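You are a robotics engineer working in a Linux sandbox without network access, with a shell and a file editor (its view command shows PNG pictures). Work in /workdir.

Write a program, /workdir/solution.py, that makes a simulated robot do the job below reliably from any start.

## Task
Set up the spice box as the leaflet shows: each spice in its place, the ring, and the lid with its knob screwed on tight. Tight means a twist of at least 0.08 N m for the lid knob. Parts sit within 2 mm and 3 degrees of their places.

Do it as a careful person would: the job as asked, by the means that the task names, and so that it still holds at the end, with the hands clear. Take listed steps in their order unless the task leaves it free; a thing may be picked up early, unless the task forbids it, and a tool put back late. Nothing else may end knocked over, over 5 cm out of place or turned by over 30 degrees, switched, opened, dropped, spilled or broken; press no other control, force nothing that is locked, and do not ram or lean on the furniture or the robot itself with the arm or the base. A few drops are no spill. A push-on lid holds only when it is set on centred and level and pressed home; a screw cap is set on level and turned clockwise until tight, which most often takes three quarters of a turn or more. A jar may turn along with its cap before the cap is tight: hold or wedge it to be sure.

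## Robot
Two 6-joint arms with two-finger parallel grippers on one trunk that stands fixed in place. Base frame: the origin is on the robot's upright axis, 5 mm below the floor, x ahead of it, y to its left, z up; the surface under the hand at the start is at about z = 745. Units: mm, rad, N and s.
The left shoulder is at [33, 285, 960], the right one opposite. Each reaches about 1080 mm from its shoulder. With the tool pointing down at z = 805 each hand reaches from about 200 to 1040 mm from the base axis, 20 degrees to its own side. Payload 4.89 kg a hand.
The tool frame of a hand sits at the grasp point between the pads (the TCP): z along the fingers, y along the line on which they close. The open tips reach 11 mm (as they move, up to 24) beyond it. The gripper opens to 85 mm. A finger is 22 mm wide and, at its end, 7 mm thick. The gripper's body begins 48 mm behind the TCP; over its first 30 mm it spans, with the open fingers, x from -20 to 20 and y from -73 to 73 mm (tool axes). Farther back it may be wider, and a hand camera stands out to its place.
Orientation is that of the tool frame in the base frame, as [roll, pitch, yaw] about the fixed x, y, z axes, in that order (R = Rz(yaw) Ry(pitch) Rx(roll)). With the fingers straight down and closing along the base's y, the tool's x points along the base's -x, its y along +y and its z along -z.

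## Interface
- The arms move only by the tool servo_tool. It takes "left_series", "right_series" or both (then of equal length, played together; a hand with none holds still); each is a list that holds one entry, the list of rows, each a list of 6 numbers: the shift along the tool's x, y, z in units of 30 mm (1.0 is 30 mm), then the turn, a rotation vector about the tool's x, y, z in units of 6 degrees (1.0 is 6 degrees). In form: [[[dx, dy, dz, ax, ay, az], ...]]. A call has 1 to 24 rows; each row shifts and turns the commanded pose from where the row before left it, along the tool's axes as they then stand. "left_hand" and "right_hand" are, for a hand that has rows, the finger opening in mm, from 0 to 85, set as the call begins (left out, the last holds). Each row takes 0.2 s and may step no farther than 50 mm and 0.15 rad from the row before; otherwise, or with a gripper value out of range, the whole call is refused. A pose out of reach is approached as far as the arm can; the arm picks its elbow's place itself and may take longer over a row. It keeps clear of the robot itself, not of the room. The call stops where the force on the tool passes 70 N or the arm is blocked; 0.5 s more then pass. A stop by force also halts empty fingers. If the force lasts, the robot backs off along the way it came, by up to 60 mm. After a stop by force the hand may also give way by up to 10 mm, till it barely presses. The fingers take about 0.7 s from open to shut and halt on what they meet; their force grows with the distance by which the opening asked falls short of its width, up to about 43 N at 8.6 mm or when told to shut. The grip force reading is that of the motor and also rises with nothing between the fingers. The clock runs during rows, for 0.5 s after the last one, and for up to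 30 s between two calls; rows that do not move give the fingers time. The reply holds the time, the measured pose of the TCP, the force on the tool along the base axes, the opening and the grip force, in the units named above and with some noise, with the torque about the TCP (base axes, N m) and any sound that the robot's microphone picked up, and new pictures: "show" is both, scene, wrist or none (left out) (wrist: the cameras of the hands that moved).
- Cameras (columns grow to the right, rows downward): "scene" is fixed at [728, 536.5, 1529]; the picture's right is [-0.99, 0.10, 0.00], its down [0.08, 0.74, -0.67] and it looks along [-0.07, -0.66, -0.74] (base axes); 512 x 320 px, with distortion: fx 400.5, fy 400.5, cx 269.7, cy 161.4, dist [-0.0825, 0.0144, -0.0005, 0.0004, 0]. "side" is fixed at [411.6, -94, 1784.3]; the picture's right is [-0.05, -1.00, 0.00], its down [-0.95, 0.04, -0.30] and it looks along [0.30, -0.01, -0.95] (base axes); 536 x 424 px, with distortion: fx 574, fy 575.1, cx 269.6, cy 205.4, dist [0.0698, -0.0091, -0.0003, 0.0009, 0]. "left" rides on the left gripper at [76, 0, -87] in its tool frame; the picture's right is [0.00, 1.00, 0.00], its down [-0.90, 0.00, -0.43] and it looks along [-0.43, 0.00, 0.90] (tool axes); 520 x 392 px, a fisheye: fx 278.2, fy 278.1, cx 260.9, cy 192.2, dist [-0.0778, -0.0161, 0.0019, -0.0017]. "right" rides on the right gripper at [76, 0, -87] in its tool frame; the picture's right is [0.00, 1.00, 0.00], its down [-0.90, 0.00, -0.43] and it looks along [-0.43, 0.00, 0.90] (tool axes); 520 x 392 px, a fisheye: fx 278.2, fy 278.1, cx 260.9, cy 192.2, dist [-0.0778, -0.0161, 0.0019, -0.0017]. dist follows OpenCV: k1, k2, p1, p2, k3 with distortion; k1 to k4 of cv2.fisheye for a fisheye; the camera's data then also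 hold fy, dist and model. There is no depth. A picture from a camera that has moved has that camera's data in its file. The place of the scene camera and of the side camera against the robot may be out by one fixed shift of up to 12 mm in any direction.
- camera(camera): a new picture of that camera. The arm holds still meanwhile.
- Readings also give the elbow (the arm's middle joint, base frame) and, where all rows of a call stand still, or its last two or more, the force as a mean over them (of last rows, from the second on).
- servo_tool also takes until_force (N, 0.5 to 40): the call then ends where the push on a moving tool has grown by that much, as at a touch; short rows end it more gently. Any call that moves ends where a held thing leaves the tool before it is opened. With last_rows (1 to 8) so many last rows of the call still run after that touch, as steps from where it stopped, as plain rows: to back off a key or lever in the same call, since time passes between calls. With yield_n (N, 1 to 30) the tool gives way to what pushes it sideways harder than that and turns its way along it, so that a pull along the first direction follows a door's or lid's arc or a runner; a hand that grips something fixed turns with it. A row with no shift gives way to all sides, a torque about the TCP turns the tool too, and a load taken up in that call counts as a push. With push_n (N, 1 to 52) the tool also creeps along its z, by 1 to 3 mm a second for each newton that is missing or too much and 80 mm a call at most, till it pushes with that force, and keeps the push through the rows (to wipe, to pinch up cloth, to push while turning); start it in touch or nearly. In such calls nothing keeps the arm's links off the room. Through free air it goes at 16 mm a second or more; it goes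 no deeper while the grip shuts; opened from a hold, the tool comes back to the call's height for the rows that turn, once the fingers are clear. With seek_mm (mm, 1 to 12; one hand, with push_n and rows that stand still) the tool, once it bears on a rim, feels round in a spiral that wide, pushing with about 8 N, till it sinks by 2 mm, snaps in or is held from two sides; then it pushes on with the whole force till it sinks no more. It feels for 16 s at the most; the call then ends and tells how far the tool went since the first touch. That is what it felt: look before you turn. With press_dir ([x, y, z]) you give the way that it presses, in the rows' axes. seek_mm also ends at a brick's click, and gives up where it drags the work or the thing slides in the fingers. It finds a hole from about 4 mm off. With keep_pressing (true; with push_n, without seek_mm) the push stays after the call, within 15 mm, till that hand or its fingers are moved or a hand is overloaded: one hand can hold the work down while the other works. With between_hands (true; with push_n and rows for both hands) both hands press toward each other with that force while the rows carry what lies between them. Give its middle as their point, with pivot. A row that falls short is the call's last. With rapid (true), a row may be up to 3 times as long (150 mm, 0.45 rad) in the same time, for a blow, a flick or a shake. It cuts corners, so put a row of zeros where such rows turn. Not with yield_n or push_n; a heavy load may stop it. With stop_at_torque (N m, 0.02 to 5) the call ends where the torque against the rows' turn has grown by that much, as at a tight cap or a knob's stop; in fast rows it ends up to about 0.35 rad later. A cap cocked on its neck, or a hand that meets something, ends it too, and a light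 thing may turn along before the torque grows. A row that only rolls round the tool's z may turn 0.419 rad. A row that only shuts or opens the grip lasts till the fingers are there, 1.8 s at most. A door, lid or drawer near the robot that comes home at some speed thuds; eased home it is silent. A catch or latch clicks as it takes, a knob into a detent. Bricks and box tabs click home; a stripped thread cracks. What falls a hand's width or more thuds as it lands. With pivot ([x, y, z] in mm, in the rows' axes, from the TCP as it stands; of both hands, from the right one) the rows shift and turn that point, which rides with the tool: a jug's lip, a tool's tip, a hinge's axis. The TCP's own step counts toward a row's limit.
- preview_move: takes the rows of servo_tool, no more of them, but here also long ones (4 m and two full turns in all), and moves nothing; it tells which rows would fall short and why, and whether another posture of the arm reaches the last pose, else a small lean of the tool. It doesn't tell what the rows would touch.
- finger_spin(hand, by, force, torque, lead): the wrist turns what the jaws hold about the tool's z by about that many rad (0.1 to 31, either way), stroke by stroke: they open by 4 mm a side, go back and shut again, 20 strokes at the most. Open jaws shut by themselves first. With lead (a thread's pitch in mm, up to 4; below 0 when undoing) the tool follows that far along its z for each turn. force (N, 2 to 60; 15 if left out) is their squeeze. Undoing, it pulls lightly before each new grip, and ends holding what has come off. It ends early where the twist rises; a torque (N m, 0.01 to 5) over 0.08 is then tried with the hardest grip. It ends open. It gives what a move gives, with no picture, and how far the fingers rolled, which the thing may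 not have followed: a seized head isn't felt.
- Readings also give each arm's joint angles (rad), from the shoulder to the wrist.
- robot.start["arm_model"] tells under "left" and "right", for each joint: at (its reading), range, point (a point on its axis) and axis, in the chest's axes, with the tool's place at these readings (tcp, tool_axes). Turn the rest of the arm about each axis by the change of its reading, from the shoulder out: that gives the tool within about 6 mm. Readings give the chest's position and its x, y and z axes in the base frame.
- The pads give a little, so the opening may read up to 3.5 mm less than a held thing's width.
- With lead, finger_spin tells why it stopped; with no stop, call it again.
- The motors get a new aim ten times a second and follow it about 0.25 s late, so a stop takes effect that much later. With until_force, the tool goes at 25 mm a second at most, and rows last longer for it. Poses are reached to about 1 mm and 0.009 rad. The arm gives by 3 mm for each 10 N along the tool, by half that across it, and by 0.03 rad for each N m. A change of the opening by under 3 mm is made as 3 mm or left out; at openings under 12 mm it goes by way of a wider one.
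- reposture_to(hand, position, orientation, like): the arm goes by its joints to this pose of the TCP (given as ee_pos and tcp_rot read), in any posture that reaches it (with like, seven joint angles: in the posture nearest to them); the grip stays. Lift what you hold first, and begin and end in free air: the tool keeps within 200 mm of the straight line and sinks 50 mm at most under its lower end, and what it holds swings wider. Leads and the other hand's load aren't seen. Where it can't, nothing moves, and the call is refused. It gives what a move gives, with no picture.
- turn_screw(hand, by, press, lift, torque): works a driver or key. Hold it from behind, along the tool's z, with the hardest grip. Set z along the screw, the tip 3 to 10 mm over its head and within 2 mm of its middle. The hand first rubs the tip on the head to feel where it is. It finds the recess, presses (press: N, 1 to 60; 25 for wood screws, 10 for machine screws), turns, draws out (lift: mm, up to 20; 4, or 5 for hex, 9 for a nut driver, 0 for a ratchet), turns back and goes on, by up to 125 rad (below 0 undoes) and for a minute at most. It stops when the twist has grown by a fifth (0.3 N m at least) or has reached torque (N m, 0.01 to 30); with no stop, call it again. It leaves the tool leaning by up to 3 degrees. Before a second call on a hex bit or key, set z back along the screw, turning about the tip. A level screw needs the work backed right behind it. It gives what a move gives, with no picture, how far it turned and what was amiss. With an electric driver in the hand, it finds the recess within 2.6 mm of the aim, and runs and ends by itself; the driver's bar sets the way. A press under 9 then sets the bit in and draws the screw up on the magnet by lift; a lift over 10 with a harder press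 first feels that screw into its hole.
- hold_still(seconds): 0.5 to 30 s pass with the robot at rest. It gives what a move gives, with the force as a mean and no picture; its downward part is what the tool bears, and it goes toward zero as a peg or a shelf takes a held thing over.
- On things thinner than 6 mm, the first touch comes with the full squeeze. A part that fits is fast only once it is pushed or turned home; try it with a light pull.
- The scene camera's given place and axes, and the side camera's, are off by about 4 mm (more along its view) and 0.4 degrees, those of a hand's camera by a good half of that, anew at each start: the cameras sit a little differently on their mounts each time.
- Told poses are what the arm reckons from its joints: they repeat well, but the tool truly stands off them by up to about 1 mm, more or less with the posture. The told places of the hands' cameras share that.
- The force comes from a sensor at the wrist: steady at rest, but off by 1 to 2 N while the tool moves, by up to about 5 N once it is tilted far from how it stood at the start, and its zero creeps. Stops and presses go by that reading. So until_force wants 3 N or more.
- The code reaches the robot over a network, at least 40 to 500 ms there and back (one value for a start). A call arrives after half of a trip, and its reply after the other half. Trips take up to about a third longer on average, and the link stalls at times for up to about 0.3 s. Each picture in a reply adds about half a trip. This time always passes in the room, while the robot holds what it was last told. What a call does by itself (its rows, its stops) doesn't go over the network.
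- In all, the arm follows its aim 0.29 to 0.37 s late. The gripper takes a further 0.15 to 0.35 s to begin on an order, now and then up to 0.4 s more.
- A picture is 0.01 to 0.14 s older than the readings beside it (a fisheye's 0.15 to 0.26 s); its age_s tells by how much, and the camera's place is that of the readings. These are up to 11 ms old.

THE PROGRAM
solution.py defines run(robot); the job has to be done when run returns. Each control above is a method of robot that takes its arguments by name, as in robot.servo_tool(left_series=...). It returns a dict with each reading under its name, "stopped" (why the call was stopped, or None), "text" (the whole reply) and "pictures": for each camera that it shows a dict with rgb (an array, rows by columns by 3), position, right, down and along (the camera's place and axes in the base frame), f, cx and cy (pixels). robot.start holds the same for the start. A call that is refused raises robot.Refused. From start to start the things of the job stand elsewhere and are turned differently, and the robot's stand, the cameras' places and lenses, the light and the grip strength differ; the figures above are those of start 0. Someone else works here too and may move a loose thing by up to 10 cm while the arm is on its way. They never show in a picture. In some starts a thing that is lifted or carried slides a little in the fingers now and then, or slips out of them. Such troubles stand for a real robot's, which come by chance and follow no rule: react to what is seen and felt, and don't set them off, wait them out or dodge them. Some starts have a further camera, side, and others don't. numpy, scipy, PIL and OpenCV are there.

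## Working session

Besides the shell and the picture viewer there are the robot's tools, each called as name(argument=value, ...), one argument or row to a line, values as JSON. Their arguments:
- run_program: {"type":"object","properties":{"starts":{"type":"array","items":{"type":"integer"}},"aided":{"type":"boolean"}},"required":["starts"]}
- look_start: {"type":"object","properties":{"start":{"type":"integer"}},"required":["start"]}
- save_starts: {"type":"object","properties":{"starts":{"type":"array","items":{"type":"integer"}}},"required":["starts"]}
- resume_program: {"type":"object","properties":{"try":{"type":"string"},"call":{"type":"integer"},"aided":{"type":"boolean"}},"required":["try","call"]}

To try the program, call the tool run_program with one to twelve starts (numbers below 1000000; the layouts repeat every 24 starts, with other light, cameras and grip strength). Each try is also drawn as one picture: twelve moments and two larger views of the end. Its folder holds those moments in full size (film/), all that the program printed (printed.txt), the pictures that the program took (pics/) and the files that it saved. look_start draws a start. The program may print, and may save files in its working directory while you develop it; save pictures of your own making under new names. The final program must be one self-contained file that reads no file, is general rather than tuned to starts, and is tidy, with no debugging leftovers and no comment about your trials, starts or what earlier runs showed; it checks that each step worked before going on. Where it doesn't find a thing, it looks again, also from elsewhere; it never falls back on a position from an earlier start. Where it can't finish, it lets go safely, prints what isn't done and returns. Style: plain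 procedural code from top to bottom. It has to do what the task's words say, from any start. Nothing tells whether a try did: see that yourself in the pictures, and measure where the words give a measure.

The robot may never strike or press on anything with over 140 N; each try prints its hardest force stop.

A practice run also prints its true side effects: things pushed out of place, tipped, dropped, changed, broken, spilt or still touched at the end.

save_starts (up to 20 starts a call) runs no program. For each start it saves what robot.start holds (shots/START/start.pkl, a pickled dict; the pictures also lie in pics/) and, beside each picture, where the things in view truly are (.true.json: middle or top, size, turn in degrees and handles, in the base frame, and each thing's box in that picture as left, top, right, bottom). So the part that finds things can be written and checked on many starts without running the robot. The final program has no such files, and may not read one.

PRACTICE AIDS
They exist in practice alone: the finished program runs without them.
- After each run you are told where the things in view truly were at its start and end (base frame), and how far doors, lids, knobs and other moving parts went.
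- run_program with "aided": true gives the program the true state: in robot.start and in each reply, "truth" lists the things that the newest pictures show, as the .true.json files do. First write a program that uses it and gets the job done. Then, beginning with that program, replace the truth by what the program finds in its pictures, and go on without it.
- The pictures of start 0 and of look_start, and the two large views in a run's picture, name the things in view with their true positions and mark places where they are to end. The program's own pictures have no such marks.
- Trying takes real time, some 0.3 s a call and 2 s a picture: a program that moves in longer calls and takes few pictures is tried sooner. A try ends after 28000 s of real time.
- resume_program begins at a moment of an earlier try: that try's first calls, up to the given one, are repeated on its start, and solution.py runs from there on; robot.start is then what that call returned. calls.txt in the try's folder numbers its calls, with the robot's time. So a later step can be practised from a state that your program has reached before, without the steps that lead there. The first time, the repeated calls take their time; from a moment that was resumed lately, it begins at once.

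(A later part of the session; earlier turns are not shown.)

```bash
cd /workdir; mkdir -p dev; cat > dev/summ.py <<'E'
import json,pickle,os,sys
for s in range(24):
    d={}
    for c in ['scene','right','left','side']:
        p='shots/%d/pics/000_%s.true.json'%(s,c)
        if os.path.exists(p):
            for t in json.load(open(p))['things']: d[t['name']]=t
    st=pickle.load(open('shots/%d/start.pkl'%s,'rb'))
    print('---',s,list(st['pictures'].keys()),st['left_ee_pos'],st['right_ee_pos'], st['pictures']['scene']['position'])
    for n,t in d.items():
        print('   %-16s'%n,t['centre'],t.get('size'),t.get('yaw'),t.get('tilt'),t.get('foot_top_z'))
E
python3 dev/summ.py
```

```text
--- 0 ['scene', 'right', 'left', 'side'] [565.4, 180.7, 1062.5] [644.2, -293.8, 1103.7] [ 728.   536.5 1529. ]
   spice tin        [717.0, -159.0, 781.0] [196.0, 196.0, 52.0] -87.0 0 [755.0, 807.0]
   salt cup         [873.0, 74.0, 774.0] [52.0, 52.0, 38.0] 93.0 0 [755.0, 793.0]
   turmeric cup     [863.0, -90.0, 774.0] [52.0, 52.0, 38.0] -106.0 0 [755.0, 793.0]
   mustard cup      [894.0, -351.0, 774.0] [52.0, 52.0, 38.0] 93.0 0 [755.0, 793.0]
   chilli cup       [869.0, 159.0, 774.0] [52.0, 52.0, 38.0] 93.0 0 [755.0, 793.0]
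   coriander cup    [963.0, -450.0, 770.0] [52.0, 52.0, 38.0] 135.0 17 [741.0, 799.0]
   cardamom cup     [877.0, -11.0, 774.0] [52.0, 52.0, 38.0] 93.0 0 [755.0, 793.0]
   clove cup        [889.0, -266.0, 774.0] [52.0, 52.0, 38.0] 93.0 0 [755.0, 793.0]
   sealing ring     [690.0, 80.0, 761.0] [196.0, 196.0, 12.0] 69.0 0 [755.0, 767.0]
   glazed lid       [729.0, -399.0, 771.0] [203.0, 203.0, 33.0] 93.0 0 [755.0, 788.0]
   lid knob         [870.0, -192.0, 768.0] [32.0, 32.0, 27.0] -14.0 0 [755.0, 782.0]
   spice board      [769.0, -156.0, 750.0] [720.0, 330.0, 10.0] -87.0 0 [745.0, 755.0]
   napkin           [792.0, 334.0, 770.0] None None None None
--- 1 ['scene', 'right', 'left', 'side'] [631.1, 234.7, 1004.8] [680.2, -263.0, 1040.4] [1064.9  780.5 1734.4]
   spice tin        [702.0, -115.0, 770.0] [196.0, 196.0, 52.0] -102.0 0 [744.0, 796.0]
   salt cup         [914.0, 69.0, 763.0] [52.0, 52.0, 38.0] 78.0 0 [744.0, 782.0]
   turmeric cup     [877.0, -97.0, 763.0] [52.0, 52.0, 38.0] 78.0 0 [744.0, 782.0]
   mustard cup      [822.0, -346.0, 763.0] [52.0, 52.0, 38.0] 78.0 0 [744.0, 782.0]
   chilli cup       [932.0, 152.0, 763.0] [52.0, 52.0, 38.0] 78.0 0 [744.0, 782.0]
   coriander cup    [821.0, -473.0, 763.0] [52.0, 52.0, 38.0] -107.0 0 [744.0, 782.0]
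   cardamom cup     [895.0, -14.0, 763.0] [52.0, 52.0, 38.0] 78.0 0 [744.0, 782.0]
   clove cup        [840.0, -263.0, 763.0] [52.0, 52.0, 38.0] 78.0 0 [744.0, 782.0]
   sealing ring     [756.0, 157.0, 750.0] [196.0, 196.0, 12.0] -109.0 0 [744.0, 756.0]
   glazed lid       [650.0, -349.0, 761.0] [203.0, 203.0, 33.0] 78.0 0 [744.0, 777.0]
   lid knob         [864.0, -156.0, 758.0] [32.0, 32.0, 27.0] -5.0 0 [744.0, 771.0]
   spice board      [752.0, -126.0, 739.0] [720.0, 330.0, 10.0] -102.0 0 [734.0, 744.0]
   napkin           [893.0, 325.0, 760.0] None None None None
   spice box leaflet [1008.0, -183.0, 867.0] [420.0, 193.0, 265.0] -102.0 0 [734.0, 1000.0]
   pump cover       [730.0, 579.0, 747.0] [53.0, 53.0, 26.0] 78.0 0 [734.0, 760.0]
   pump impeller    [647.0, 596.0, 750.0] [33.0, 33.0, 32.0] 98.0 0 [734.0, 766.0]
--- 2 ['scene', 'right', 'left', 'side'] [558.6, 44.6, 1036.9] [561.3, -537.8, 1055.3] [ 819.5  361.1 1449.3]
   spice tin        [652.0, -285.0, 775.0] [196.0, 196.0, 52.0] -104.0 0 [749.0, 801.0]
   salt cup         [947.0, -44.0, 765.0] [52.0, 52.0, 38.0] -117.0 19 [737.0, 793.0]
   turmeric cup     [827.0, -271.0, 768.0] [52.0, 52.0, 38.0] 76.0 0 [749.0, 787.0]
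   mustard cup      [767.0, -519.0, 768.0] [52.0, 52.0, 38.0] 76.0 0 [749.0, 787.0]
   chilli cup       [871.0, -14.0, 768.0] [52.0, 52.0, 38.0] 77.0 0 [749.0, 787.0]
   coriander cup    [722.0, -605.0, 768.0] [52.0, 52.0, 38.0] -7.0 0 [749.0, 787.0]
   cardamom cup     [848.0, -188.0, 768.0] [52.0, 52.0, 38.0] 76.0 0 [749.0, 787.0]
   clove cup        [787.0, -436.0, 768.0] [52.0, 52.0, 38.0] 76.0 0 [749.0, 787.0]
   sealing ring     [709.0, -52.0, 755.0] [196.0, 196.0, 12.0] 76.0 0 [749.0, 761.0]
   glazed lid       [595.0, -518.0, 766.0] [203.0, 203.0, 33.0] 76.0 0 [749.0, 782.0]
   lid knob         [794.0, -376.0, 763.0] [32.0, 32.0, 27.0] 162.0 0 [749.0, 776.0]
   spice board      [702.0, -297.0, 744.0] [720.0, 330.0, 10.0] -104.0 0 [739.0, 749.0]
   napkin           [862.0, 167.0, 765.0] None None None None
--- 3 ['scene', 'right', 'left', 'side'] [540.0, 150.3, 1012.7] [664.9, -373.9, 1000.6] [ 882.5  539.8 1426.6]
   spice tin        [660.0, -141.0, 773.0] [196.0, 196.0, 52.0] -97.0 0 [747.0, 799.0]
   salt cup         [854.0, 62.0, 766.0] [52.0, 52.0, 38.0] 83.0 0 [747.0, 785.0]
   turmeric cup     [833.0, -107.0, 766.0] [52.0, 52.0, 38.0] 83.0 0 [747.0, 785.0]
   mustard cup      [801.0, -360.0, 766.0] [52.0, 52.0, 38.0] 83.0 0 [747.0, 785.0]
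   chilli cup       [925.0, 148.0, 763.0] [52.0, 52.0, 38.0] 175.0 21 [736.0, 790.0]
   coriander cup    [791.0, -444.0, 766.0] [52.0, 52.0, 38.0] 83.0 0 [747.0, 785.0]
   cardamom cup     [843.0, -22.0, 766.0] [52.0, 52.0, 38.0] 83.0 0 [747.0, 785.0]
   clove cup        [788.0, -268.0, 766.0] [52.0, 52.0, 38.0] -4.0 0 [747.0, 785.0]
   sealing ring     [662.0, 131.0, 753.0] [196.0, 196.0, 12.0] 1.0 0 [747.0, 759.0]
   glazed lid       [631.0, -379.0, 763.0] [203.0, 203.0, 33.0] 83.0 0 [747.0, 780.0]
   lid knob         [811.0, -203.0, 760.0] [32.0, 32.0, 27.0] -100.0 0 [747.0, 774.0]
   spice board      [712.0, -147.0, 742.0] [720.0, 330.0, 10.0] -97.0 0 [737.0, 747.0]
   spice box leaflet [971.0, -179.0, 869.0] [420.0, 193.0, 265.0] -97.0 0 [737.0, 1002.0]
   napkin           [818.0, 332.0, 762.0] None None None None
--- 4 ['scene', 'right', 'left', 'side'] [537.2, 160.0, 1056.8] [633.3, -255.1, 1021.3] [ 708.2  572.4 1383.6]
   spice tin        [681.0, -170.0, 784.0] [196.0, 196.0, 52.0] -81.0 0 [758.0, 810.0]
   salt cup         [809.0, 79.0, 777.0] [52.0, 52.0, 38.0] 99.0 0 [758.0, 796.0]
   turmeric cup     [813.0, -90.0, 777.0] [52.0, 52.0, 38.0] 19.0 0 [758.0, 796.0]
   mustard cup      [878.0, -341.0, 777.0] [52.0, 52.0, 38.0] 99.0 0 [758.0, 796.0]
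   chilli cup       [854.0, 174.0, 775.0] [52.0, 52.0, 38.0] -10.0 21 [745.0, 804.0]
   coriander cup    [937.0, -448.0, 777.0] [52.0, 52.0, 38.0] 167.0 0 [758.0, 796.0]
   cardamom cup     [800.0, -15.0, 777.0] [52.0, 52.0, 38.0] 96.0 0 [758.0, 796.0]
   clove cup        [864.0, -257.0, 777.0] [52.0, 52.0, 38.0] 99.0 0 [758.0, 796.0]
   sealing ring     [619.0, 80.0, 764.0] [196.0, 196.0, 12.0] 89.0 0 [758.0, 770.0]
   glazed lid       [718.0, -445.0, 774.0] [203.0, 203.0, 33.0] 170.0 0 [758.0, 791.0]
   lid knob         [826.0, -185.0, 771.0] [32.0, 32.0, 27.0] 123.0 0 [758.0, 785.0]
   spice board      [732.0, -162.0, 753.0] [720.0, 330.0, 10.0] -81.0 0 [748.0, 758.0]
   napkin           [704.0, 334.0, 773.0] None None None None
   spice box leaflet [990.0, -120.0, 881.0] [420.0, 193.0, 265.0] -81.0 0 [748.0, 1013.0]
--- 5 ['scene', 'right', 'left', 'side'] [647.5, 144.3, 1043.3] [611.8, -398.0, 1079.5] [ 819.4  542.3 1444.2]
   spice tin        [688.0, -189.0, 772.0] [196.0, 196.0, 52.0] -88.0 0 [746.0, 798.0]
   salt cup         [829.0, 44.0, 765.0] [52.0, 52.0, 38.0] -60.0 0 [746.0, 784.0]
   turmeric cup     [853.0, -128.0, 765.0] [52.0, 52.0, 38.0] 92.0 0 [746.0, 784.0]
   mustard cup      [862.0, -383.0, 765.0] [52.0, 52.0, 38.0] 92.0 0 [746.0, 784.0]
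   chilli cup       [879.0, 148.0, 765.0] [52.0, 52.0, 38.0] -97.0 0 [746.0, 784.0]
   coriander cup    [884.0, -474.0, 765.0] [52.0, 52.0, 38.0] -78.0 0 [746.0, 784.0]
   cardamom cup     [850.0, -43.0, 765.0] [52.0, 52.0, 38.0] 92.0 0 [746.0, 784.0]
   clove cup        [859.0, -298.0, 765.0] [52.0, 52.0, 38.0] 92.0 0 [746.0, 784.0]
   sealing ring     [636.0, 83.0, 752.0] [196.0, 196.0, 12.0] 137.0 0 [746.0, 758.0]
   glazed lid       [712.0, -502.0, 762.0] [203.0, 203.0, 33.0] 3.0 0 [746.0, 779.0]
   lid knob         [856.0, -213.0, 759.0] [32.0, 32.0, 27.0] 92.0 0 [746.0, 773.0]
   napkin           [763.0, 297.0, 761.0] None None None None
   spice board      [740.0, -187.0, 741.0] [720.0, 330.0, 10.0] -88.0 0 [736.0, 746.0]
--- 6 ['scene', 'right', 'left', 'side'] [539.3, 152.5, 1074.5] [564.2, -215.7, 1067.5] [ 976.6  441.3 1497.4]
   spice tin        [664.0, -138.0, 774.0] [196.0, 196.0, 52.0] -96.0 0 [748.0, 800.0]
   salt cup         [829.0, 66.0, 767.0] [52.0, 52.0, 38.0] 159.0 0 [748.0, 786.0]
   turmeric cup     [830.0, -112.0, 767.0] [52.0, 52.0, 38.0] -155.0 0 [748.0, 786.0]
   mustard cup      [809.0, -355.0, 767.0] [52.0, 52.0, 38.0] 84.0 0 [748.0, 786.0]
   chilli cup       [898.0, 167.0, 767.0] [52.0, 52.0, 38.0] -111.0 0 [748.0, 786.0]
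   coriander cup    [831.0, -473.0, 767.0] [52.0, 52.0, 38.0] 176.0 0 [748.0, 786.0]
   cardamom cup     [845.0, -17.0, 767.0] [52.0, 52.0, 38.0] 84.0 0 [748.0, 786.0]
   clove cup        [818.0, -270.0, 767.0] [52.0, 52.0, 38.0] 84.0 0 [748.0, 786.0]
   sealing ring     [646.0, 99.0, 754.0] [196.0, 196.0, 12.0] 82.0 0 [748.0, 760.0]
   glazed lid       [620.0, -449.0, 765.0] [203.0, 203.0, 33.0] -84.0 0 [748.0, 781.0]
   lid knob         [796.0, -202.0, 762.0] [32.0, 32.0, 27.0] 19.0 0 [748.0, 775.0]
   spice board      [716.0, -144.0, 743.0] [720.0, 330.0, 10.0] -96.0 0 [738.0, 748.0]
--- 7 ['scene', 'right', 'left', 'side'] [664.0, 220.3, 1054.5] [488.0, -276.2, 1086.0] [1084.3  816.  1555.6]
   spice tin        [670.0, -150.0, 782.0] [196.0, 196.0, 52.0] -101.0 0 [756.0, 808.0]
   salt cup         [876.0, 40.0, 775.0] [52.0, 52.0, 38.0] 79.0 0 [756.0, 794.0]
   turmeric cup     [845.0, -127.0, 775.0] [52.0, 52.0, 38.0] 79.0 0 [756.0, 794.0]
   mustard cup      [798.0, -378.0, 775.0] [52.0, 52.0, 38.0] 79.0 0 [756.0, 794.0]
   chilli cup       [892.0, 124.0, 775.0] [52.0, 52.0, 38.0] 79.0 0 [756.0, 794.0]
   coriander cup    [804.0, -478.0, 775.0] [52.0, 52.0, 38.0] -140.0 0 [756.0, 794.0]
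   cardamom cup     [861.0, -43.0, 775.0] [52.0, 52.0, 38.0] 79.0 0 [756.0, 794.0]
   clove cup        [813.0, -294.0, 775.0] [52.0, 52.0, 38.0] 79.0 0 [756.0, 794.0]
   sealing ring     [697.0, 133.0, 762.0] [196.0, 196.0, 12.0] 173.0 0 [756.0, 768.0]
   glazed lid       [606.0, -426.0, 772.0] [203.0, 203.0, 33.0] 3.0 0 [756.0, 789.0]
   lid knob         [798.0, -202.0, 769.0] [32.0, 32.0, 27.0] -16.0 0 [756.0, 783.0]
   napkin           [858.0, 312.0, 771.0] None None None None
   spice board      [721.0, -160.0, 751.0] [720.0, 330.0, 10.0] -101.0 0 [746.0, 756.0]
   pump cover       [690.0, 563.0, 759.0] [53.0, 53.0, 26.0] 79.0 0 [746.0, 772.0]
--- 8 ['scene', 'right', 'left', 'side'] [640.6, 237.5, 1064.3] [372.2, -635.5, 1041.9] [ 790.7  471.8 1645.2]
   spice tin        [732.0, -168.0, 770.0] [196.0, 196.0, 52.0] -88.0 0 [744.0, 796.0]
   salt cup         [889.0, 64.0, 763.0] [52.0, 52.0, 38.0] 92.0 0 [744.0, 782.0]
   turmeric cup     [896.0, -106.0, 763.0] [52.0, 52.0, 38.0] 92.0 0 [744.0, 782.0]
   mustard cup      [907.0, -361.0, 763.0] [52.0, 52.0, 38.0] 92.0 0 [744.0, 782.0]
   chilli cup       [870.0, 167.0, 763.0] [52.0, 52.0, 38.0] 56.0 0 [744.0, 782.0]
   coriander cup    [971.0, -446.0, 760.0] [52.0, 52.0, 38.0] -93.0 21 [732.0, 788.0]
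   cardamom cup     [879.0, -29.0, 763.0] [52.0, 52.0, 38.0] 157.0 0 [744.0, 782.0]
   clove cup        [903.0, -276.0, 763.0] [52.0, 52.0, 38.0] 92.0 0 [744.0, 782.0]
   sealing ring     [709.0, 122.0, 750.0] [196.0, 196.0, 12.0] 178.0 0 [744.0, 756.0]
   glazed lid       [742.0, -408.0, 760.0] [203.0, 203.0, 33.0] 92.0 0 [744.0, 777.0]
   lid knob         [887.0, -169.0, 757.0] [32.0, 32.0, 27.0] 89.0 0 [744.0, 771.0]
   napkin           [829.0, 328.0, 759.0] None None None None
   pump cover       [614.0, 539.0, 747.0] [53.0, 53.0, 26.0] 91.0 0 [734.0, 760.0]
   bearing ring     [699.0, 541.0, 739.0] [36.0, 36.0, 10.0] 91.0 0 [734.0, 744.0]
--- 9 ['scene', 'right', 'left', 'side'] [545.1, 130.1, 996.2] [553.1, -463.3, 989.2] [ 414.2  185.7 1660.8]
   spice tin        [673.0, -282.0, 769.0] [196.0, 196.0, 52.0] -96.0 0 [743.0, 795.0]
   salt cup         [864.0, -77.0, 762.0] [52.0, 52.0, 38.0] 84.0 0 [743.0, 781.0]
   turmeric cup     [845.0, -246.0, 762.0] [52.0, 52.0, 38.0] 84.0 0 [743.0, 781.0]
   mustard cup      [816.0, -499.0, 762.0] [52.0, 52.0, 38.0] 84.0 0 [743.0, 781.0]
   chilli cup       [873.0, 8.0, 762.0] [52.0, 52.0, 38.0] 84.0 0 [743.0, 781.0]
   coriander cup    [868.0, -607.0, 758.0] [52.0, 52.0, 38.0] 12.0 17 [730.0, 786.0]
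   cardamom cup     [854.0, -161.0, 762.0] [52.0, 52.0, 38.0] 84.0 0 [743.0, 781.0]
   clove cup        [826.0, -415.0, 762.0] [52.0, 52.0, 38.0] 84.0 0 [743.0, 781.0]
   sealing ring     [654.0, -21.0, 749.0] [196.0, 196.0, 12.0] 165.0 0 [743.0, 755.0]
   glazed lid       [633.0, -549.0, 759.0] [203.0, 203.0, 33.0] -103.0 0 [743.0, 776.0]
   lid knob         [835.0, -330.0, 756.0] [32.0, 32.0, 27.0] 84.0 0 [743.0, 770.0]
   spice board      [724.0, -287.0, 738.0] [720.0, 330.0, 10.0] -96.0 0 [733.0, 743.0]
   napkin           [826.0, 193.0, 758.0] None None None None
   pump cover       [639.0, 431.0, 746.0] [53.0, 53.0, 26.0] 84.0 0 [733.0, 759.0]
   pump impeller    [555.0, 440.0, 749.0] [33.0, 33.0, 32.0] 104.0 0 [733.0, 765.0]
   bearing ring     [724.0, 421.0, 738.0] [36.0, 36.0, 10.0] 84.0 0 [733.0, 743.0]
--- 10 ['scene', 'right', 'left', 'side'] [564.2, 277.4, 1018.9] [653.4, -194.2, 1003.5] [ 806.6  656.  1486.4]
   spice tin        [678.0, -89.0, 776.0] [196.0, 196.0, 52.0] -90.0 0 [750.0, 802.0]
   salt cup         [847.0, 135.0, 769.0] [52.0, 52.0, 38.0] 90.0 0 [750.0, 788.0]
   turmeric cup     [846.0, -35.0, 769.0] [52.0, 52.0, 38.0] 90.0 0 [750.0, 788.0]
   mustard cup      [844.0, -290.0, 769.0] [52.0, 52.0, 38.0] 90.0 0 [750.0, 788.0]
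   chilli cup       [848.0, 220.0, 769.0] [52.0, 52.0, 38.0] 90.0 0 [750.0, 788.0]
   coriander cup    [878.0, -418.0, 769.0] [52.0, 52.0, 38.0] 109.0 0 [750.0, 788.0]
   cardamom cup     [847.0, 50.0, 769.0] [52.0, 52.0, 38.0] 90.0 0 [750.0, 788.0]
   clove cup        [830.0, -177.0, 769.0] [52.0, 52.0, 38.0] -173.0 0 [750.0, 788.0]
   sealing ring     [657.0, 189.0, 756.0] [196.0, 196.0, 12.0] 37.0 0 [750.0, 762.0]
   glazed lid       [676.0, -354.0, 767.0] [203.0, 203.0, 33.0] 89.0 0 [750.0, 783.0]
   lid knob         [824.0, -107.0, 764.0] [32.0, 32.0, 27.0] -80.0 0 [750.0, 777.0]
   spice board      [730.0, -89.0, 745.0] [720.0, 330.0, 10.0] -90.0 0 [740.0, 750.0]
   napkin           [781.0, 400.0, 766.0] None None None None
   spice box leaflet [992.0, -91.0, 873.0] [420.0, 193.0, 265.0] -90.0 0 [740.0, 1006.0]
   pump cover       [571.0, 616.0, 753.0] [53.0, 53.0, 26.0] 90.0 0 [740.0, 766.0]
   pump impeller    [486.0, 617.0, 756.0] [33.0, 33.0, 32.0] 110.0 0 [740.0, 772.0]
--- 11 ['scene', 'right', 'left', 'side'] [597.7, 115.8, 1017.3] [643.6, -351.2, 1038.0] [ 906.5  507.5 1942.1]
   spice tin        [631.0, -202.0, 780.0] [196.0, 196.0, 52.0] -98.0 0 [754.0, 806.0]
   salt cup         [829.0, -4.0, 773.0] [52.0, 52.0, 38.0] 82.0 0 [754.0, 792.0]
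   turmeric cup     [805.0, -172.0, 773.0] [52.0, 52.0, 38.0] 82.0 0 [754.0, 792.0]
   mustard cup      [767.0, -424.0, 773.0] [52.0, 52.0, 38.0] 82.0 0 [754.0, 792.0]
   chilli cup       [855.0, 60.0, 773.0] [52.0, 52.0, 38.0] 177.0 0 [754.0, 792.0]
   coriander cup    [770.0, -524.0, 773.0] [52.0, 52.0, 38.0] -31.0 0 [754.0, 792.0]
   cardamom cup     [817.0, -88.0, 773.0] [52.0, 52.0, 38.0] 82.0 0 [754.0, 792.0]
   clove cup        [781.0, -353.0, 773.0] [52.0, 52.0, 38.0] 67.0 0 [754.0, 792.0]
   sealing ring     [669.0, 103.0, 760.0] [196.0, 196.0, 12.0] -97.0 0 [754.0, 766.0]
< truncated lines 177-193 >
....0, 770.0] [32.0, 32.0, 27.0] -108.0 0 [756.0, 783.0]
   spice board      [735.0, -198.0, 751.0] [720.0, 330.0, 10.0] -101.0 0 [746.0, 756.0]
   spice box leaflet [992.0, -248.0, 879.0] [420.0, 193.0, 265.0] -101.0 0 [746.0, 1012.0]
   napkin           [866.0, 272.0, 772.0] None None None None
--- 13 ['scene', 'right', 'left', 'side'] [651.2, 309.5, 1010.7] [544.6, -132.9, 1095.7] [ 243.8  346.8 1603.4]
   spice tin        [694.0, -28.0, 780.0] [196.0, 196.0, 52.0] -80.0 0 [754.0, 806.0]
   salt cup         [801.0, 216.0, 773.0] [52.0, 52.0, 38.0] -77.0 0 [754.0, 792.0]
   turmeric cup     [828.0, 61.0, 773.0] [52.0, 52.0, 38.0] -104.0 0 [754.0, 792.0]
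   mustard cup      [894.0, -195.0, 773.0] [52.0, 52.0, 38.0] 100.0 0 [754.0, 792.0]
   chilli cup       [803.0, 307.0, 773.0] [52.0, 52.0, 38.0] 100.0 0 [754.0, 792.0]
   coriander cup    [977.0, -306.0, 770.0] [52.0, 52.0, 38.0] -89.0 19 [743.0, 798.0]
   cardamom cup     [833.0, 140.0, 773.0] [52.0, 52.0, 38.0] 100.0 0 [754.0, 792.0]
   clove cup        [879.0, -111.0, 773.0] [52.0, 52.0, 38.0] 100.0 0 [754.0, 792.0]
   sealing ring     [651.0, 209.0, 760.0] [196.0, 196.0, 12.0] 100.0 0 [754.0, 766.0]
   glazed lid       [737.0, -264.0, 771.0] [203.0, 203.0, 33.0] 100.0 0 [754.0, 787.0]
   lid knob         [847.0, -50.0, 768.0] [32.0, 32.0, 27.0] 113.0 0 [754.0, 781.0]
   napkin           [716.0, 470.0, 770.0] None None None None
   spice board      [745.0, -18.0, 749.0] [720.0, 330.0, 10.0] -80.0 0 [744.0, 754.0]
   knurled nut      [636.0, 676.0, 754.0] [34.0, 34.0, 19.0] 99.0 0 [744.0, 763.0]
   bearing ring     [557.0, 663.0, 749.0] [36.0, 36.0, 10.0] 99.0 0 [744.0, 754.0]
--- 14 ['scene', 'right', 'left', 'side'] [546.6, 235.4, 1005.8] [522.2, -205.4, 1032.1] [ 424.6 -601.7 1649.4]
   spice tin        [658.0, -107.0, 785.0] [196.0, 196.0, 52.0] -86.0 0 [759.0, 811.0]
   salt cup         [795.0, 125.0, 778.0] [52.0, 52.0, 38.0] -118.0 0 [759.0, 797.0]
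   turmeric cup     [820.0, -40.0, 778.0] [52.0, 52.0, 38.0] 94.0 0 [759.0, 797.0]
   mustard cup      [839.0, -294.0, 778.0] [52.0, 52.0, 38.0] 94.0 0 [759.0, 797.0]
   chilli cup       [802.0, 215.0, 778.0] [52.0, 52.0, 38.0] 94.0 0 [759.0, 797.0]
   coriander cup    [839.0, -408.0, 778.0] [52.0, 52.0, 38.0] 97.0 0 [759.0, 797.0]
   cardamom cup     [814.0, 45.0, 778.0] [52.0, 52.0, 38.0] 94.0 0 [759.0, 797.0]
   clove cup        [672.0, -256.0, 778.0] [52.0, 52.0, 38.0] -25.0 0 [759.0, 797.0]
   sealing ring     [640.0, 133.0, 765.0] [196.0, 196.0, 12.0] 94.0 0 [759.0, 771.0]
   glazed lid       [675.0, -424.0, 776.0] [203.0, 203.0, 33.0] 91.0 0 [759.0, 792.0]
   lid knob         [827.0, -125.0, 773.0] [32.0, 32.0, 27.0] 94.0 0 [759.0, 786.0]
   napkin           [721.0, 388.0, 774.0] None None None None
   spice board      [710.0, -103.0, 754.0] [720.0, 330.0, 10.0] -86.0 0 [749.0, 759.0]
   pump cover       [494.0, 587.0, 762.0] [53.0, 53.0, 26.0] 94.0 0 [749.0, 775.0]
   bearing ring     [579.0, 593.0, 754.0] [36.0, 36.0, 10.0] 94.0 0 [749.0, 759.0]
   pump impeller    [409.0, 581.0, 765.0] [33.0, 33.0, 32.0] 114.0 0 [749.0, 781.0]
--- 15 ['scene', 'right', 'left', 'side'] [702.5, 211.0, 993.5] [523.1, -201.2, 1088.0] [ 356.8 -614.8 1606.3]
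   spice tin        [684.0, -144.0, 777.0] [196.0, 196.0, 52.0] -92.0 0 [751.0, 803.0]
   salt cup         [861.0, 74.0, 770.0] [52.0, 52.0, 38.0] 88.0 0 [751.0, 789.0]
   turmeric cup     [837.0, -91.0, 770.0] [52.0, 52.0, 38.0] -138.0 0 [751.0, 789.0]
   mustard cup      [843.0, -351.0, 770.0] [52.0, 52.0, 38.0] 88.0 0 [751.0, 789.0]
   chilli cup       [840.0, 168.0, 770.0] [52.0, 52.0, 38.0] -2.0 0 [751.0, 789.0]
   coriander cup    [901.0, -465.0, 766.0] [52.0, 52.0, 38.0] 180.0 18 [740.0, 793.0]
   cardamom cup     [857.0, -11.0, 770.0] [52.0, 52.0, 38.0] 88.0 0 [751.0, 789.0]
   clove cup        [846.0, -266.0, 770.0] [52.0, 52.0, 38.0] 88.0 0 [751.0, 789.0]
   sealing ring     [695.0, 96.0, 757.0] [196.0, 196.0, 12.0] 88.0 0 [751.0, 763.0]
   glazed lid       [674.0, -384.0, 767.0] [203.0, 203.0, 33.0] 88.0 0 [751.0, 784.0]
   lid knob         [823.0, -181.0, 764.0] [32.0, 32.0, 27.0] 113.0 0 [751.0, 778.0]
   napkin           [804.0, 340.0, 766.0] None None None None
   spice board      [736.0, -146.0, 746.0] [720.0, 330.0, 10.0] -92.0 0 [741.0, 751.0]
   knurled nut      [766.0, 557.0, 750.0] [34.0, 34.0, 19.0] 88.0 0 [741.0, 760.0]
   bearing ring     [686.0, 560.0, 746.0] [36.0, 36.0, 10.0] 88.0 0 [741.0, 751.0]
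   pump cover       [601.0, 564.0, 754.0] [53.0, 53.0, 26.0] 88.0 0 [741.0, 767.0]
--- 16 ['scene', 'right', 'left', 'side'] [630.5, 276.7, 1001.9] [683.9, -242.6, 1043.3] [ 741.6  564.  1478.4]
   spice tin        [674.0, -134.0, 780.0] [196.0, 196.0, 52.0] -87.0 0 [754.0, 806.0]
   salt cup         [830.0, 99.0, 773.0] [52.0, 52.0, 38.0] 93.0 0 [754.0, 792.0]
   turmeric cup     [838.0, -71.0, 773.0] [52.0, 52.0, 38.0] 93.0 0 [754.0, 792.0]
   mustard cup      [850.0, -326.0, 773.0] [52.0, 52.0, 38.0] 93.0 0 [754.0, 792.0]
   chilli cup       [770.0, 189.0, 773.0] [52.0, 52.0, 38.0] -115.0 0 [754.0, 792.0]
   coriander cup    [854.0, -411.0, 773.0] [52.0, 52.0, 38.0] 93.0 0 [754.0, 792.0]
   cardamom cup     [834.0, 14.0, 773.0] [52.0, 52.0, 38.0] 93.0 0 [754.0, 792.0]
   clove cup        [846.0, -241.0, 773.0] [52.0, 52.0, 38.0] 93.0 0 [754.0, 792.0]
   sealing ring     [624.0, 88.0, 760.0] [196.0, 196.0, 12.0] -175.0 0 [754.0, 766.0]
   glazed lid       [676.0, -392.0, 770.0] [203.0, 203.0, 33.0] -87.0 0 [754.0, 787.0]
   lid knob         [842.0, -156.0, 767.0] [32.0, 32.0, 27.0] 93.0 0 [754.0, 781.0]
   napkin           [749.0, 359.0, 769.0] None None None None
   spice board      [726.0, -131.0, 749.0] [720.0, 330.0, 10.0] -87.0 0 [744.0, 754.0]
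   bearing ring     [613.0, 568.0, 749.0] [36.0, 36.0, 10.0] 93.0 0 [744.0, 754.0]
   spice box leaflet [987.0, -119.0, 876.0] [420.0, 193.0, 265.0] -87.0 0 [744.0, 1009.0]
   pump cover       [528.0, 564.0, 757.0] [53.0, 53.0, 26.0] 93.0 0 [744.0, 770.0]
--- 17 ['scene', 'right', 'left', 'side'] [588.3, 207.9, 1084.5] [597.9, -270.2, 1036.0] [ 697.9  556.8 1429.8]
   spice tin        [715.0, -168.0, 780.0] [196.0, 196.0, 52.0] -88.0 0 [754.0, 806.0]
   salt cup         [874.0, 62.0, 773.0] [52.0, 52.0, 38.0] 92.0 0 [754.0, 792.0]
   turmeric cup     [865.0, -123.0, 773.0] [52.0, 52.0, 38.0] 148.0 0 [754.0, 792.0]
   mustard cup      [889.0, -362.0, 773.0] [52.0, 52.0, 38.0] 92.0 0 [754.0, 792.0]
   chilli cup       [901.0, 135.0, 773.0] [52.0, 52.0, 38.0] 72.0 0 [754.0, 792.0]
   coriander cup    [892.0, -447.0, 773.0] [52.0, 52.0, 38.0] 92.0 0 [754.0, 792.0]
   cardamom cup     [827.0, -12.0, 773.0] [52.0, 52.0, 38.0] -77.0 0 [754.0, 792.0]
   clove cup        [886.0, -277.0, 773.0] [52.0, 52.0, 38.0] 92.0 0 [754.0, 792.0]
   sealing ring     [668.0, 55.0, 760.0] [196.0, 196.0, 12.0] 175.0 0 [754.0, 766.0]
   glazed lid       [724.0, -408.0, 771.0] [203.0, 203.0, 33.0] 92.0 0 [754.0, 787.0]
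   lid knob         [883.0, -192.0, 768.0] [32.0, 32.0, 27.0] 92.0 0 [754.0, 781.0]
   spice board      [767.0, -166.0, 749.0] [720.0, 330.0, 10.0] -88.0 0 [744.0, 754.0]
   napkin           [797.0, 324.0, 770.0] None None None None
--- 18 ['scene', 'right', 'left', 'side'] [674.2, 308.9, 1018.9] [611.0, -380.1, 1023.0] [ 472.6  334.5 1673.2]
   spice tin        [754.0, -170.0, 770.0] [196.0, 196.0, 52.0] -88.0 0 [744.0, 796.0]
   salt cup         [913.0, 61.0, 763.0] [52.0, 52.0, 38.0] 92.0 0 [744.0, 782.0]
   turmeric cup     [919.0, -109.0, 763.0] [52.0, 52.0, 38.0] 92.0 0 [744.0, 782.0]
   mustard cup      [936.0, -382.0, 763.0] [52.0, 52.0, 38.0] 176.0 0 [744.0, 782.0]
   chilli cup       [931.0, 160.0, 763.0] [52.0, 52.0, 38.0] 149.0 0 [744.0, 782.0]
   coriander cup    [993.0, -474.0, 760.0] [52.0, 52.0, 38.0] -118.0 19 [730.0, 790.0]
   cardamom cup     [916.0, -24.0, 763.0] [52.0, 52.0, 38.0] 92.0 0 [744.0, 782.0]
   clove cup        [925.0, -279.0, 763.0] [52.0, 52.0, 38.0] 92.0 0 [744.0, 782.0]
   sealing ring     [725.0, 92.0, 750.0] [196.0, 196.0, 12.0] 115.0 0 [744.0, 756.0]
   glazed lid       [768.0, -487.0, 760.0] [203.0, 203.0, 33.0] -93.0 0 [744.0, 777.0]
   lid knob         [922.0, -194.0, 757.0] [32.0, 32.0, 27.0] 92.0 0 [744.0, 771.0]
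   napkin           [830.0, 322.0, 759.0] None None None None
   pump cover       [609.0, 527.0, 747.0] [53.0, 53.0, 26.0] 93.0 0 [734.0, 760.0]
   bearing ring     [694.0, 531.0, 739.0] [36.0, 36.0, 10.0] 93.0 0 [734.0, 744.0]
   knurled nut      [773.0, 535.0, 743.0] [34.0, 34.0, 19.0] 93.0 0 [734.0, 753.0]
   pump impeller    [524.0, 523.0, 750.0] [33.0, 33.0, 32.0] 113.0 0 [734.0, 766.0]
--- 19 ['scene', 'right', 'left', 'side'] [563.1, 225.8, 1061.9] [530.3, -181.9, 1090.7] [ 713.2  612.6 1391.3]
   spice tin        [699.0, -123.0, 782.0] [196.0, 196.0, 52.0] -91.0 0 [756.0, 808.0]
   salt cup         [871.0, 98.0, 775.0] [52.0, 52.0, 38.0] 89.0 0 [756.0, 794.0]
   turmeric cup     [868.0, -72.0, 775.0] [52.0, 52.0, 38.0] 89.0 0 [756.0, 794.0]
   mustard cup      [862.0, -327.0, 775.0] [52.0, 52.0, 38.0] 89.0 0 [756.0, 794.0]
   chilli cup       [897.0, 194.0, 775.0] [52.0, 52.0, 38.0] 13.0 0 [756.0, 794.0]
   coriander cup    [885.0, -419.0, 775.0] [52.0, 52.0, 38.0] -18.0 0 [756.0, 794.0]
   cardamom cup     [869.0, 13.0, 775.0] [52.0, 52.0, 38.0] 89.0 0 [756.0, 794.0]
   clove cup        [864.0, -242.0, 775.0] [52.0, 52.0, 38.0] 89.0 0 [756.0, 794.0]
   sealing ring     [671.0, 137.0, 762.0] [196.0, 196.0, 12.0] -101.0 0 [756.0, 768.0]
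   glazed lid       [686.0, -422.0, 773.0] [203.0, 203.0, 33.0] -9.0 0 [756.0, 789.0]
   lid knob         [857.0, -165.0, 770.0] [32.0, 32.0, 27.0] -177.0 0 [756.0, 783.0]
   napkin           [808.0, 363.0, 771.0] None None None None
   spice board      [751.0, -124.0, 751.0] [720.0, 330.0, 10.0] -91.0 0 [746.0, 756.0]
--- 20 ['scene', 'right', 'left', 'side'] [625.2, 188.6, 1091.1] [605.7, -360.0, 1057.2] [1115.   421.3 1920.6]
   spice tin        [704.0, -170.0, 773.0] [196.0, 196.0, 52.0] -104.0 0 [747.0, 799.0]
   salt cup         [922.0, 7.0, 766.0] [52.0, 52.0, 38.0] 76.0 0 [747.0, 785.0]
   turmeric cup     [880.0, -158.0, 766.0] [52.0, 52.0, 38.0] 76.0 0 [747.0, 785.0]
   mustard cup      [816.0, -405.0, 766.0] [52.0, 52.0, 38.0] 76.0 0 [747.0, 785.0]
   chilli cup       [933.0, 96.0, 766.0] [52.0, 52.0, 38.0] -91.0 0 [747.0, 785.0]
   coriander cup    [780.0, -529.0, 766.0] [52.0, 52.0, 38.0] 42.0 0 [747.0, 785.0]
   cardamom cup     [901.0, -76.0, 766.0] [52.0, 52.0, 38.0] 76.0 0 [747.0, 785.0]
   clove cup        [837.0, -323.0, 766.0] [52.0, 52.0, 38.0] 76.0 0 [747.0, 785.0]
   sealing ring     [744.0, 114.0, 753.0] [196.0, 196.0, 12.0] -10.0 0 [747.0, 759.0]
   glazed lid       [629.0, -467.0, 764.0] [203.0, 203.0, 33.0] 164.0 0 [747.0, 780.0]
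   lid knob         [677.0, -328.0, 761.0] [32.0, 32.0, 27.0] -65.0 0 [747.0, 774.0]
   spice board      [754.0, -183.0, 742.0] [720.0, 330.0, 10.0] -104.0 0 [737.0, 747.0]
--- 21 ['scene', 'right', 'left', 'side'] [600.0, 281.4, 1022.1] [693.8, -353.5, 1000.7] [ 772.   591.9 1435.8]
   spice tin        [659.0, -85.0, 772.0] [196.0, 196.0, 52.0] -89.0 0 [746.0, 798.0]
   salt cup         [821.0, 144.0, 765.0] [52.0, 52.0, 38.0] 91.0 0 [746.0, 784.0]
   turmeric cup     [825.0, -26.0, 765.0] [52.0, 52.0, 38.0] 91.0 0 [746.0, 784.0]
   mustard cup      [700.0, -259.0, 765.0] [52.0, 52.0, 38.0] -98.0 0 [746.0, 784.0]
   chilli cup       [800.0, 228.0, 765.0] [52.0, 52.0, 38.0] -20.0 0 [746.0, 784.0]
   coriander cup    [824.0, -403.0, 765.0] [52.0, 52.0, 38.0] -145.0 0 [746.0, 784.0]
   cardamom cup     [804.0, 57.0, 765.0] [52.0, 52.0, 38.0] -16.0 0 [746.0, 784.0]
   clove cup        [805.0, -209.0, 765.0] [52.0, 52.0, 38.0] 75.0 0 [746.0, 784.0]
   sealing ring     [626.0, 141.0, 752.0] [196.0, 196.0, 12.0] -5.0 0 [746.0, 758.0]
   glazed lid       [658.0, -410.0, 763.0] [203.0, 203.0, 33.0] 88.0 0 [746.0, 779.0]
   lid knob         [826.0, -111.0, 760.0] [32.0, 32.0, 27.0] 91.0 0 [746.0, 773.0]
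   napkin           [754.0, 403.0, 761.0] None None None None
   spice board      [711.0, -83.0, 741.0] [720.0, 330.0, 10.0] -89.0 0 [736.0, 746.0]
   spice box leaflet [972.0, -78.0, 869.0] [420.0, 193.0, 265.0] -89.0 0 [736.0, 1001.0]
   pump cover       [540.0, 616.0, 749.0] [53.0, 53.0, 26.0] 91.0 0 [736.0, 762.0]
   bearing ring     [625.0, 617.0, 741.0] [36.0, 36.0, 10.0] 91.0 0 [736.0, 746.0]
--- 22 ['scene', 'right', 'left', 'side'] [549.8, 111.5, 1059.0] [578.9, -369.0, 1002.8] [ 878.5  360.8 1610.8]
   spice tin        [667.0, -215.0, 783.0] [196.0, 196.0, 52.0] -91.0 0 [757.0, 809.0]
   salt cup         [838.0, 7.0, 776.0] [52.0, 52.0, 38.0] 89.0 0 [757.0, 795.0]
   turmeric cup     [835.0, -163.0, 776.0] [52.0, 52.0, 38.0] 89.0 0 [757.0, 795.0]
   mustard cup      [831.0, -418.0, 776.0] [52.0, 52.0, 38.0] 89.0 0 [757.0, 795.0]
   chilli cup       [898.0, 105.0, 774.0] [52.0, 52.0, 38.0] -7.0 22 [746.0, 802.0]
   coriander cup    [847.0, -532.0, 776.0] [52.0, 52.0, 38.0] -75.0 0 [757.0, 795.0]
   cardamom cup     [836.0, -78.0, 776.0] [52.0, 52.0, 38.0] 89.0 0 [757.0, 795.0]
   clove cup        [833.0, -333.0, 776.0] [52.0, 52.0, 38.0] 89.0 0 [757.0, 795.0]
   sealing ring     [663.0, 49.0, 763.0] [196.0, 196.0, 12.0] -56.0 0 [757.0, 769.0]
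   glazed lid       [664.0, -455.0, 774.0] [203.0, 203.0, 33.0] 89.0 0 [757.0, 790.0]
   lid knob         [831.0, -227.0, 771.0] [32.0, 32.0, 27.0] 61.0 0 [757.0, 784.0]
   spice board      [719.0, -216.0, 752.0] [720.0, 330.0, 10.0] -91.0 0 [747.0, 757.0]
   napkin           [773.0, 272.0, 772.0] None None None None
--- 23 ['scene', 'right', 'left', 'side'] [567.2, 322.7, 999.9] [543.5, -136.2, 1044.4] [ 716.   630.  1559.9]
   spice tin        [715.0, -22.0, 784.0] [196.0, 196.0, 52.0] -79.0 0 [758.0, 810.0]
   salt cup         [834.0, 232.0, 777.0] [52.0, 52.0, 38.0] 101.0 0 [758.0, 796.0]
   turmeric cup     [880.0, 37.0, 777.0] [52.0, 52.0, 38.0] 94.0 0 [758.0, 796.0]
   mustard cup      [918.0, -185.0, 777.0] [52.0, 52.0, 38.0] 101.0 0 [758.0, 796.0]
   chilli cup       [806.0, 329.0, 777.0] [52.0, 52.0, 38.0] 142.0 0 [758.0, 796.0]
   coriander cup    [935.0, -268.0, 777.0] [52.0, 52.0, 38.0] 101.0 0 [758.0, 796.0]
   cardamom cup     [851.0, 148.0, 777.0] [52.0, 52.0, 38.0] 101.0 0 [758.0, 796.0]
   clove cup        [901.0, -102.0, 777.0] [52.0, 52.0, 38.0] 101.0 0 [758.0, 796.0]
   sealing ring     [608.0, 251.0, 764.0] [196.0, 196.0, 12.0] 24.0 0 [758.0, 770.0]
   glazed lid       [771.0, -332.0, 775.0] [203.0, 203.0, 33.0] 76.0 0 [758.0, 791.0]
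   lid knob         [880.0, -32.0, 772.0] [32.0, 32.0, 27.0] -72.0 0 [758.0, 785.0]
   napkin           [715.0, 477.0, 773.0] None None None None
   spice board      [766.0, -11.0, 753.0] [720.0, 330.0, 10.0] -79.0 0 [748.0, 758.0]
   pump cover       [465.0, 646.0, 761.0] [53.0, 53.0, 26.0] 101.0 0 [748.0, 774.0]
   bearing ring     [549.0, 663.0, 753.0] [36.0, 36.0, 10.0] 101.0 0 [748.0, 758.0]
   pump impeller    [382.0, 629.0, 764.0] [33.0, 33.0, 32.0] 121.0 0 [748.0, 780.0]
```

```bash
cd /workdir; cat > dev/mont.py <<'E'
import pickle,cv2,numpy as np,sys
for cam in ['scene','side','right','left']:
  for g in range(2):
    ims=[]
    for s in range(g*12,g*12+12):
        st=pickle.load(open('shots/%d/start.pkl'%s,'rb'))
        p=st['pictures'].get(cam)
        im=p['rgb'][:,:,::-1].copy() if p else np.zeros((424,536,3),np.uint8)
        im=cv2.resize(im,(520,int(im.shape[0]*520/im.shape[1])))
        cv2.putText(im,str(s),(5,25),0,0.9,(0,255,255),2)
        ims.append(im)
    h=max(i.shape[0] for i in ims)
    ims=[np.pad(i,((0,h-i.shape[0]),(0,0),(0,0))) for i in ims]
    cv2.imwrite('dev/m_%s_%d.png'%(cam,g),np.vstack([np.hstack(ims[r*3:r*3+3]) for r in range(4)]))
E
python3 dev/mont.py
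```

```text
(no output)
```

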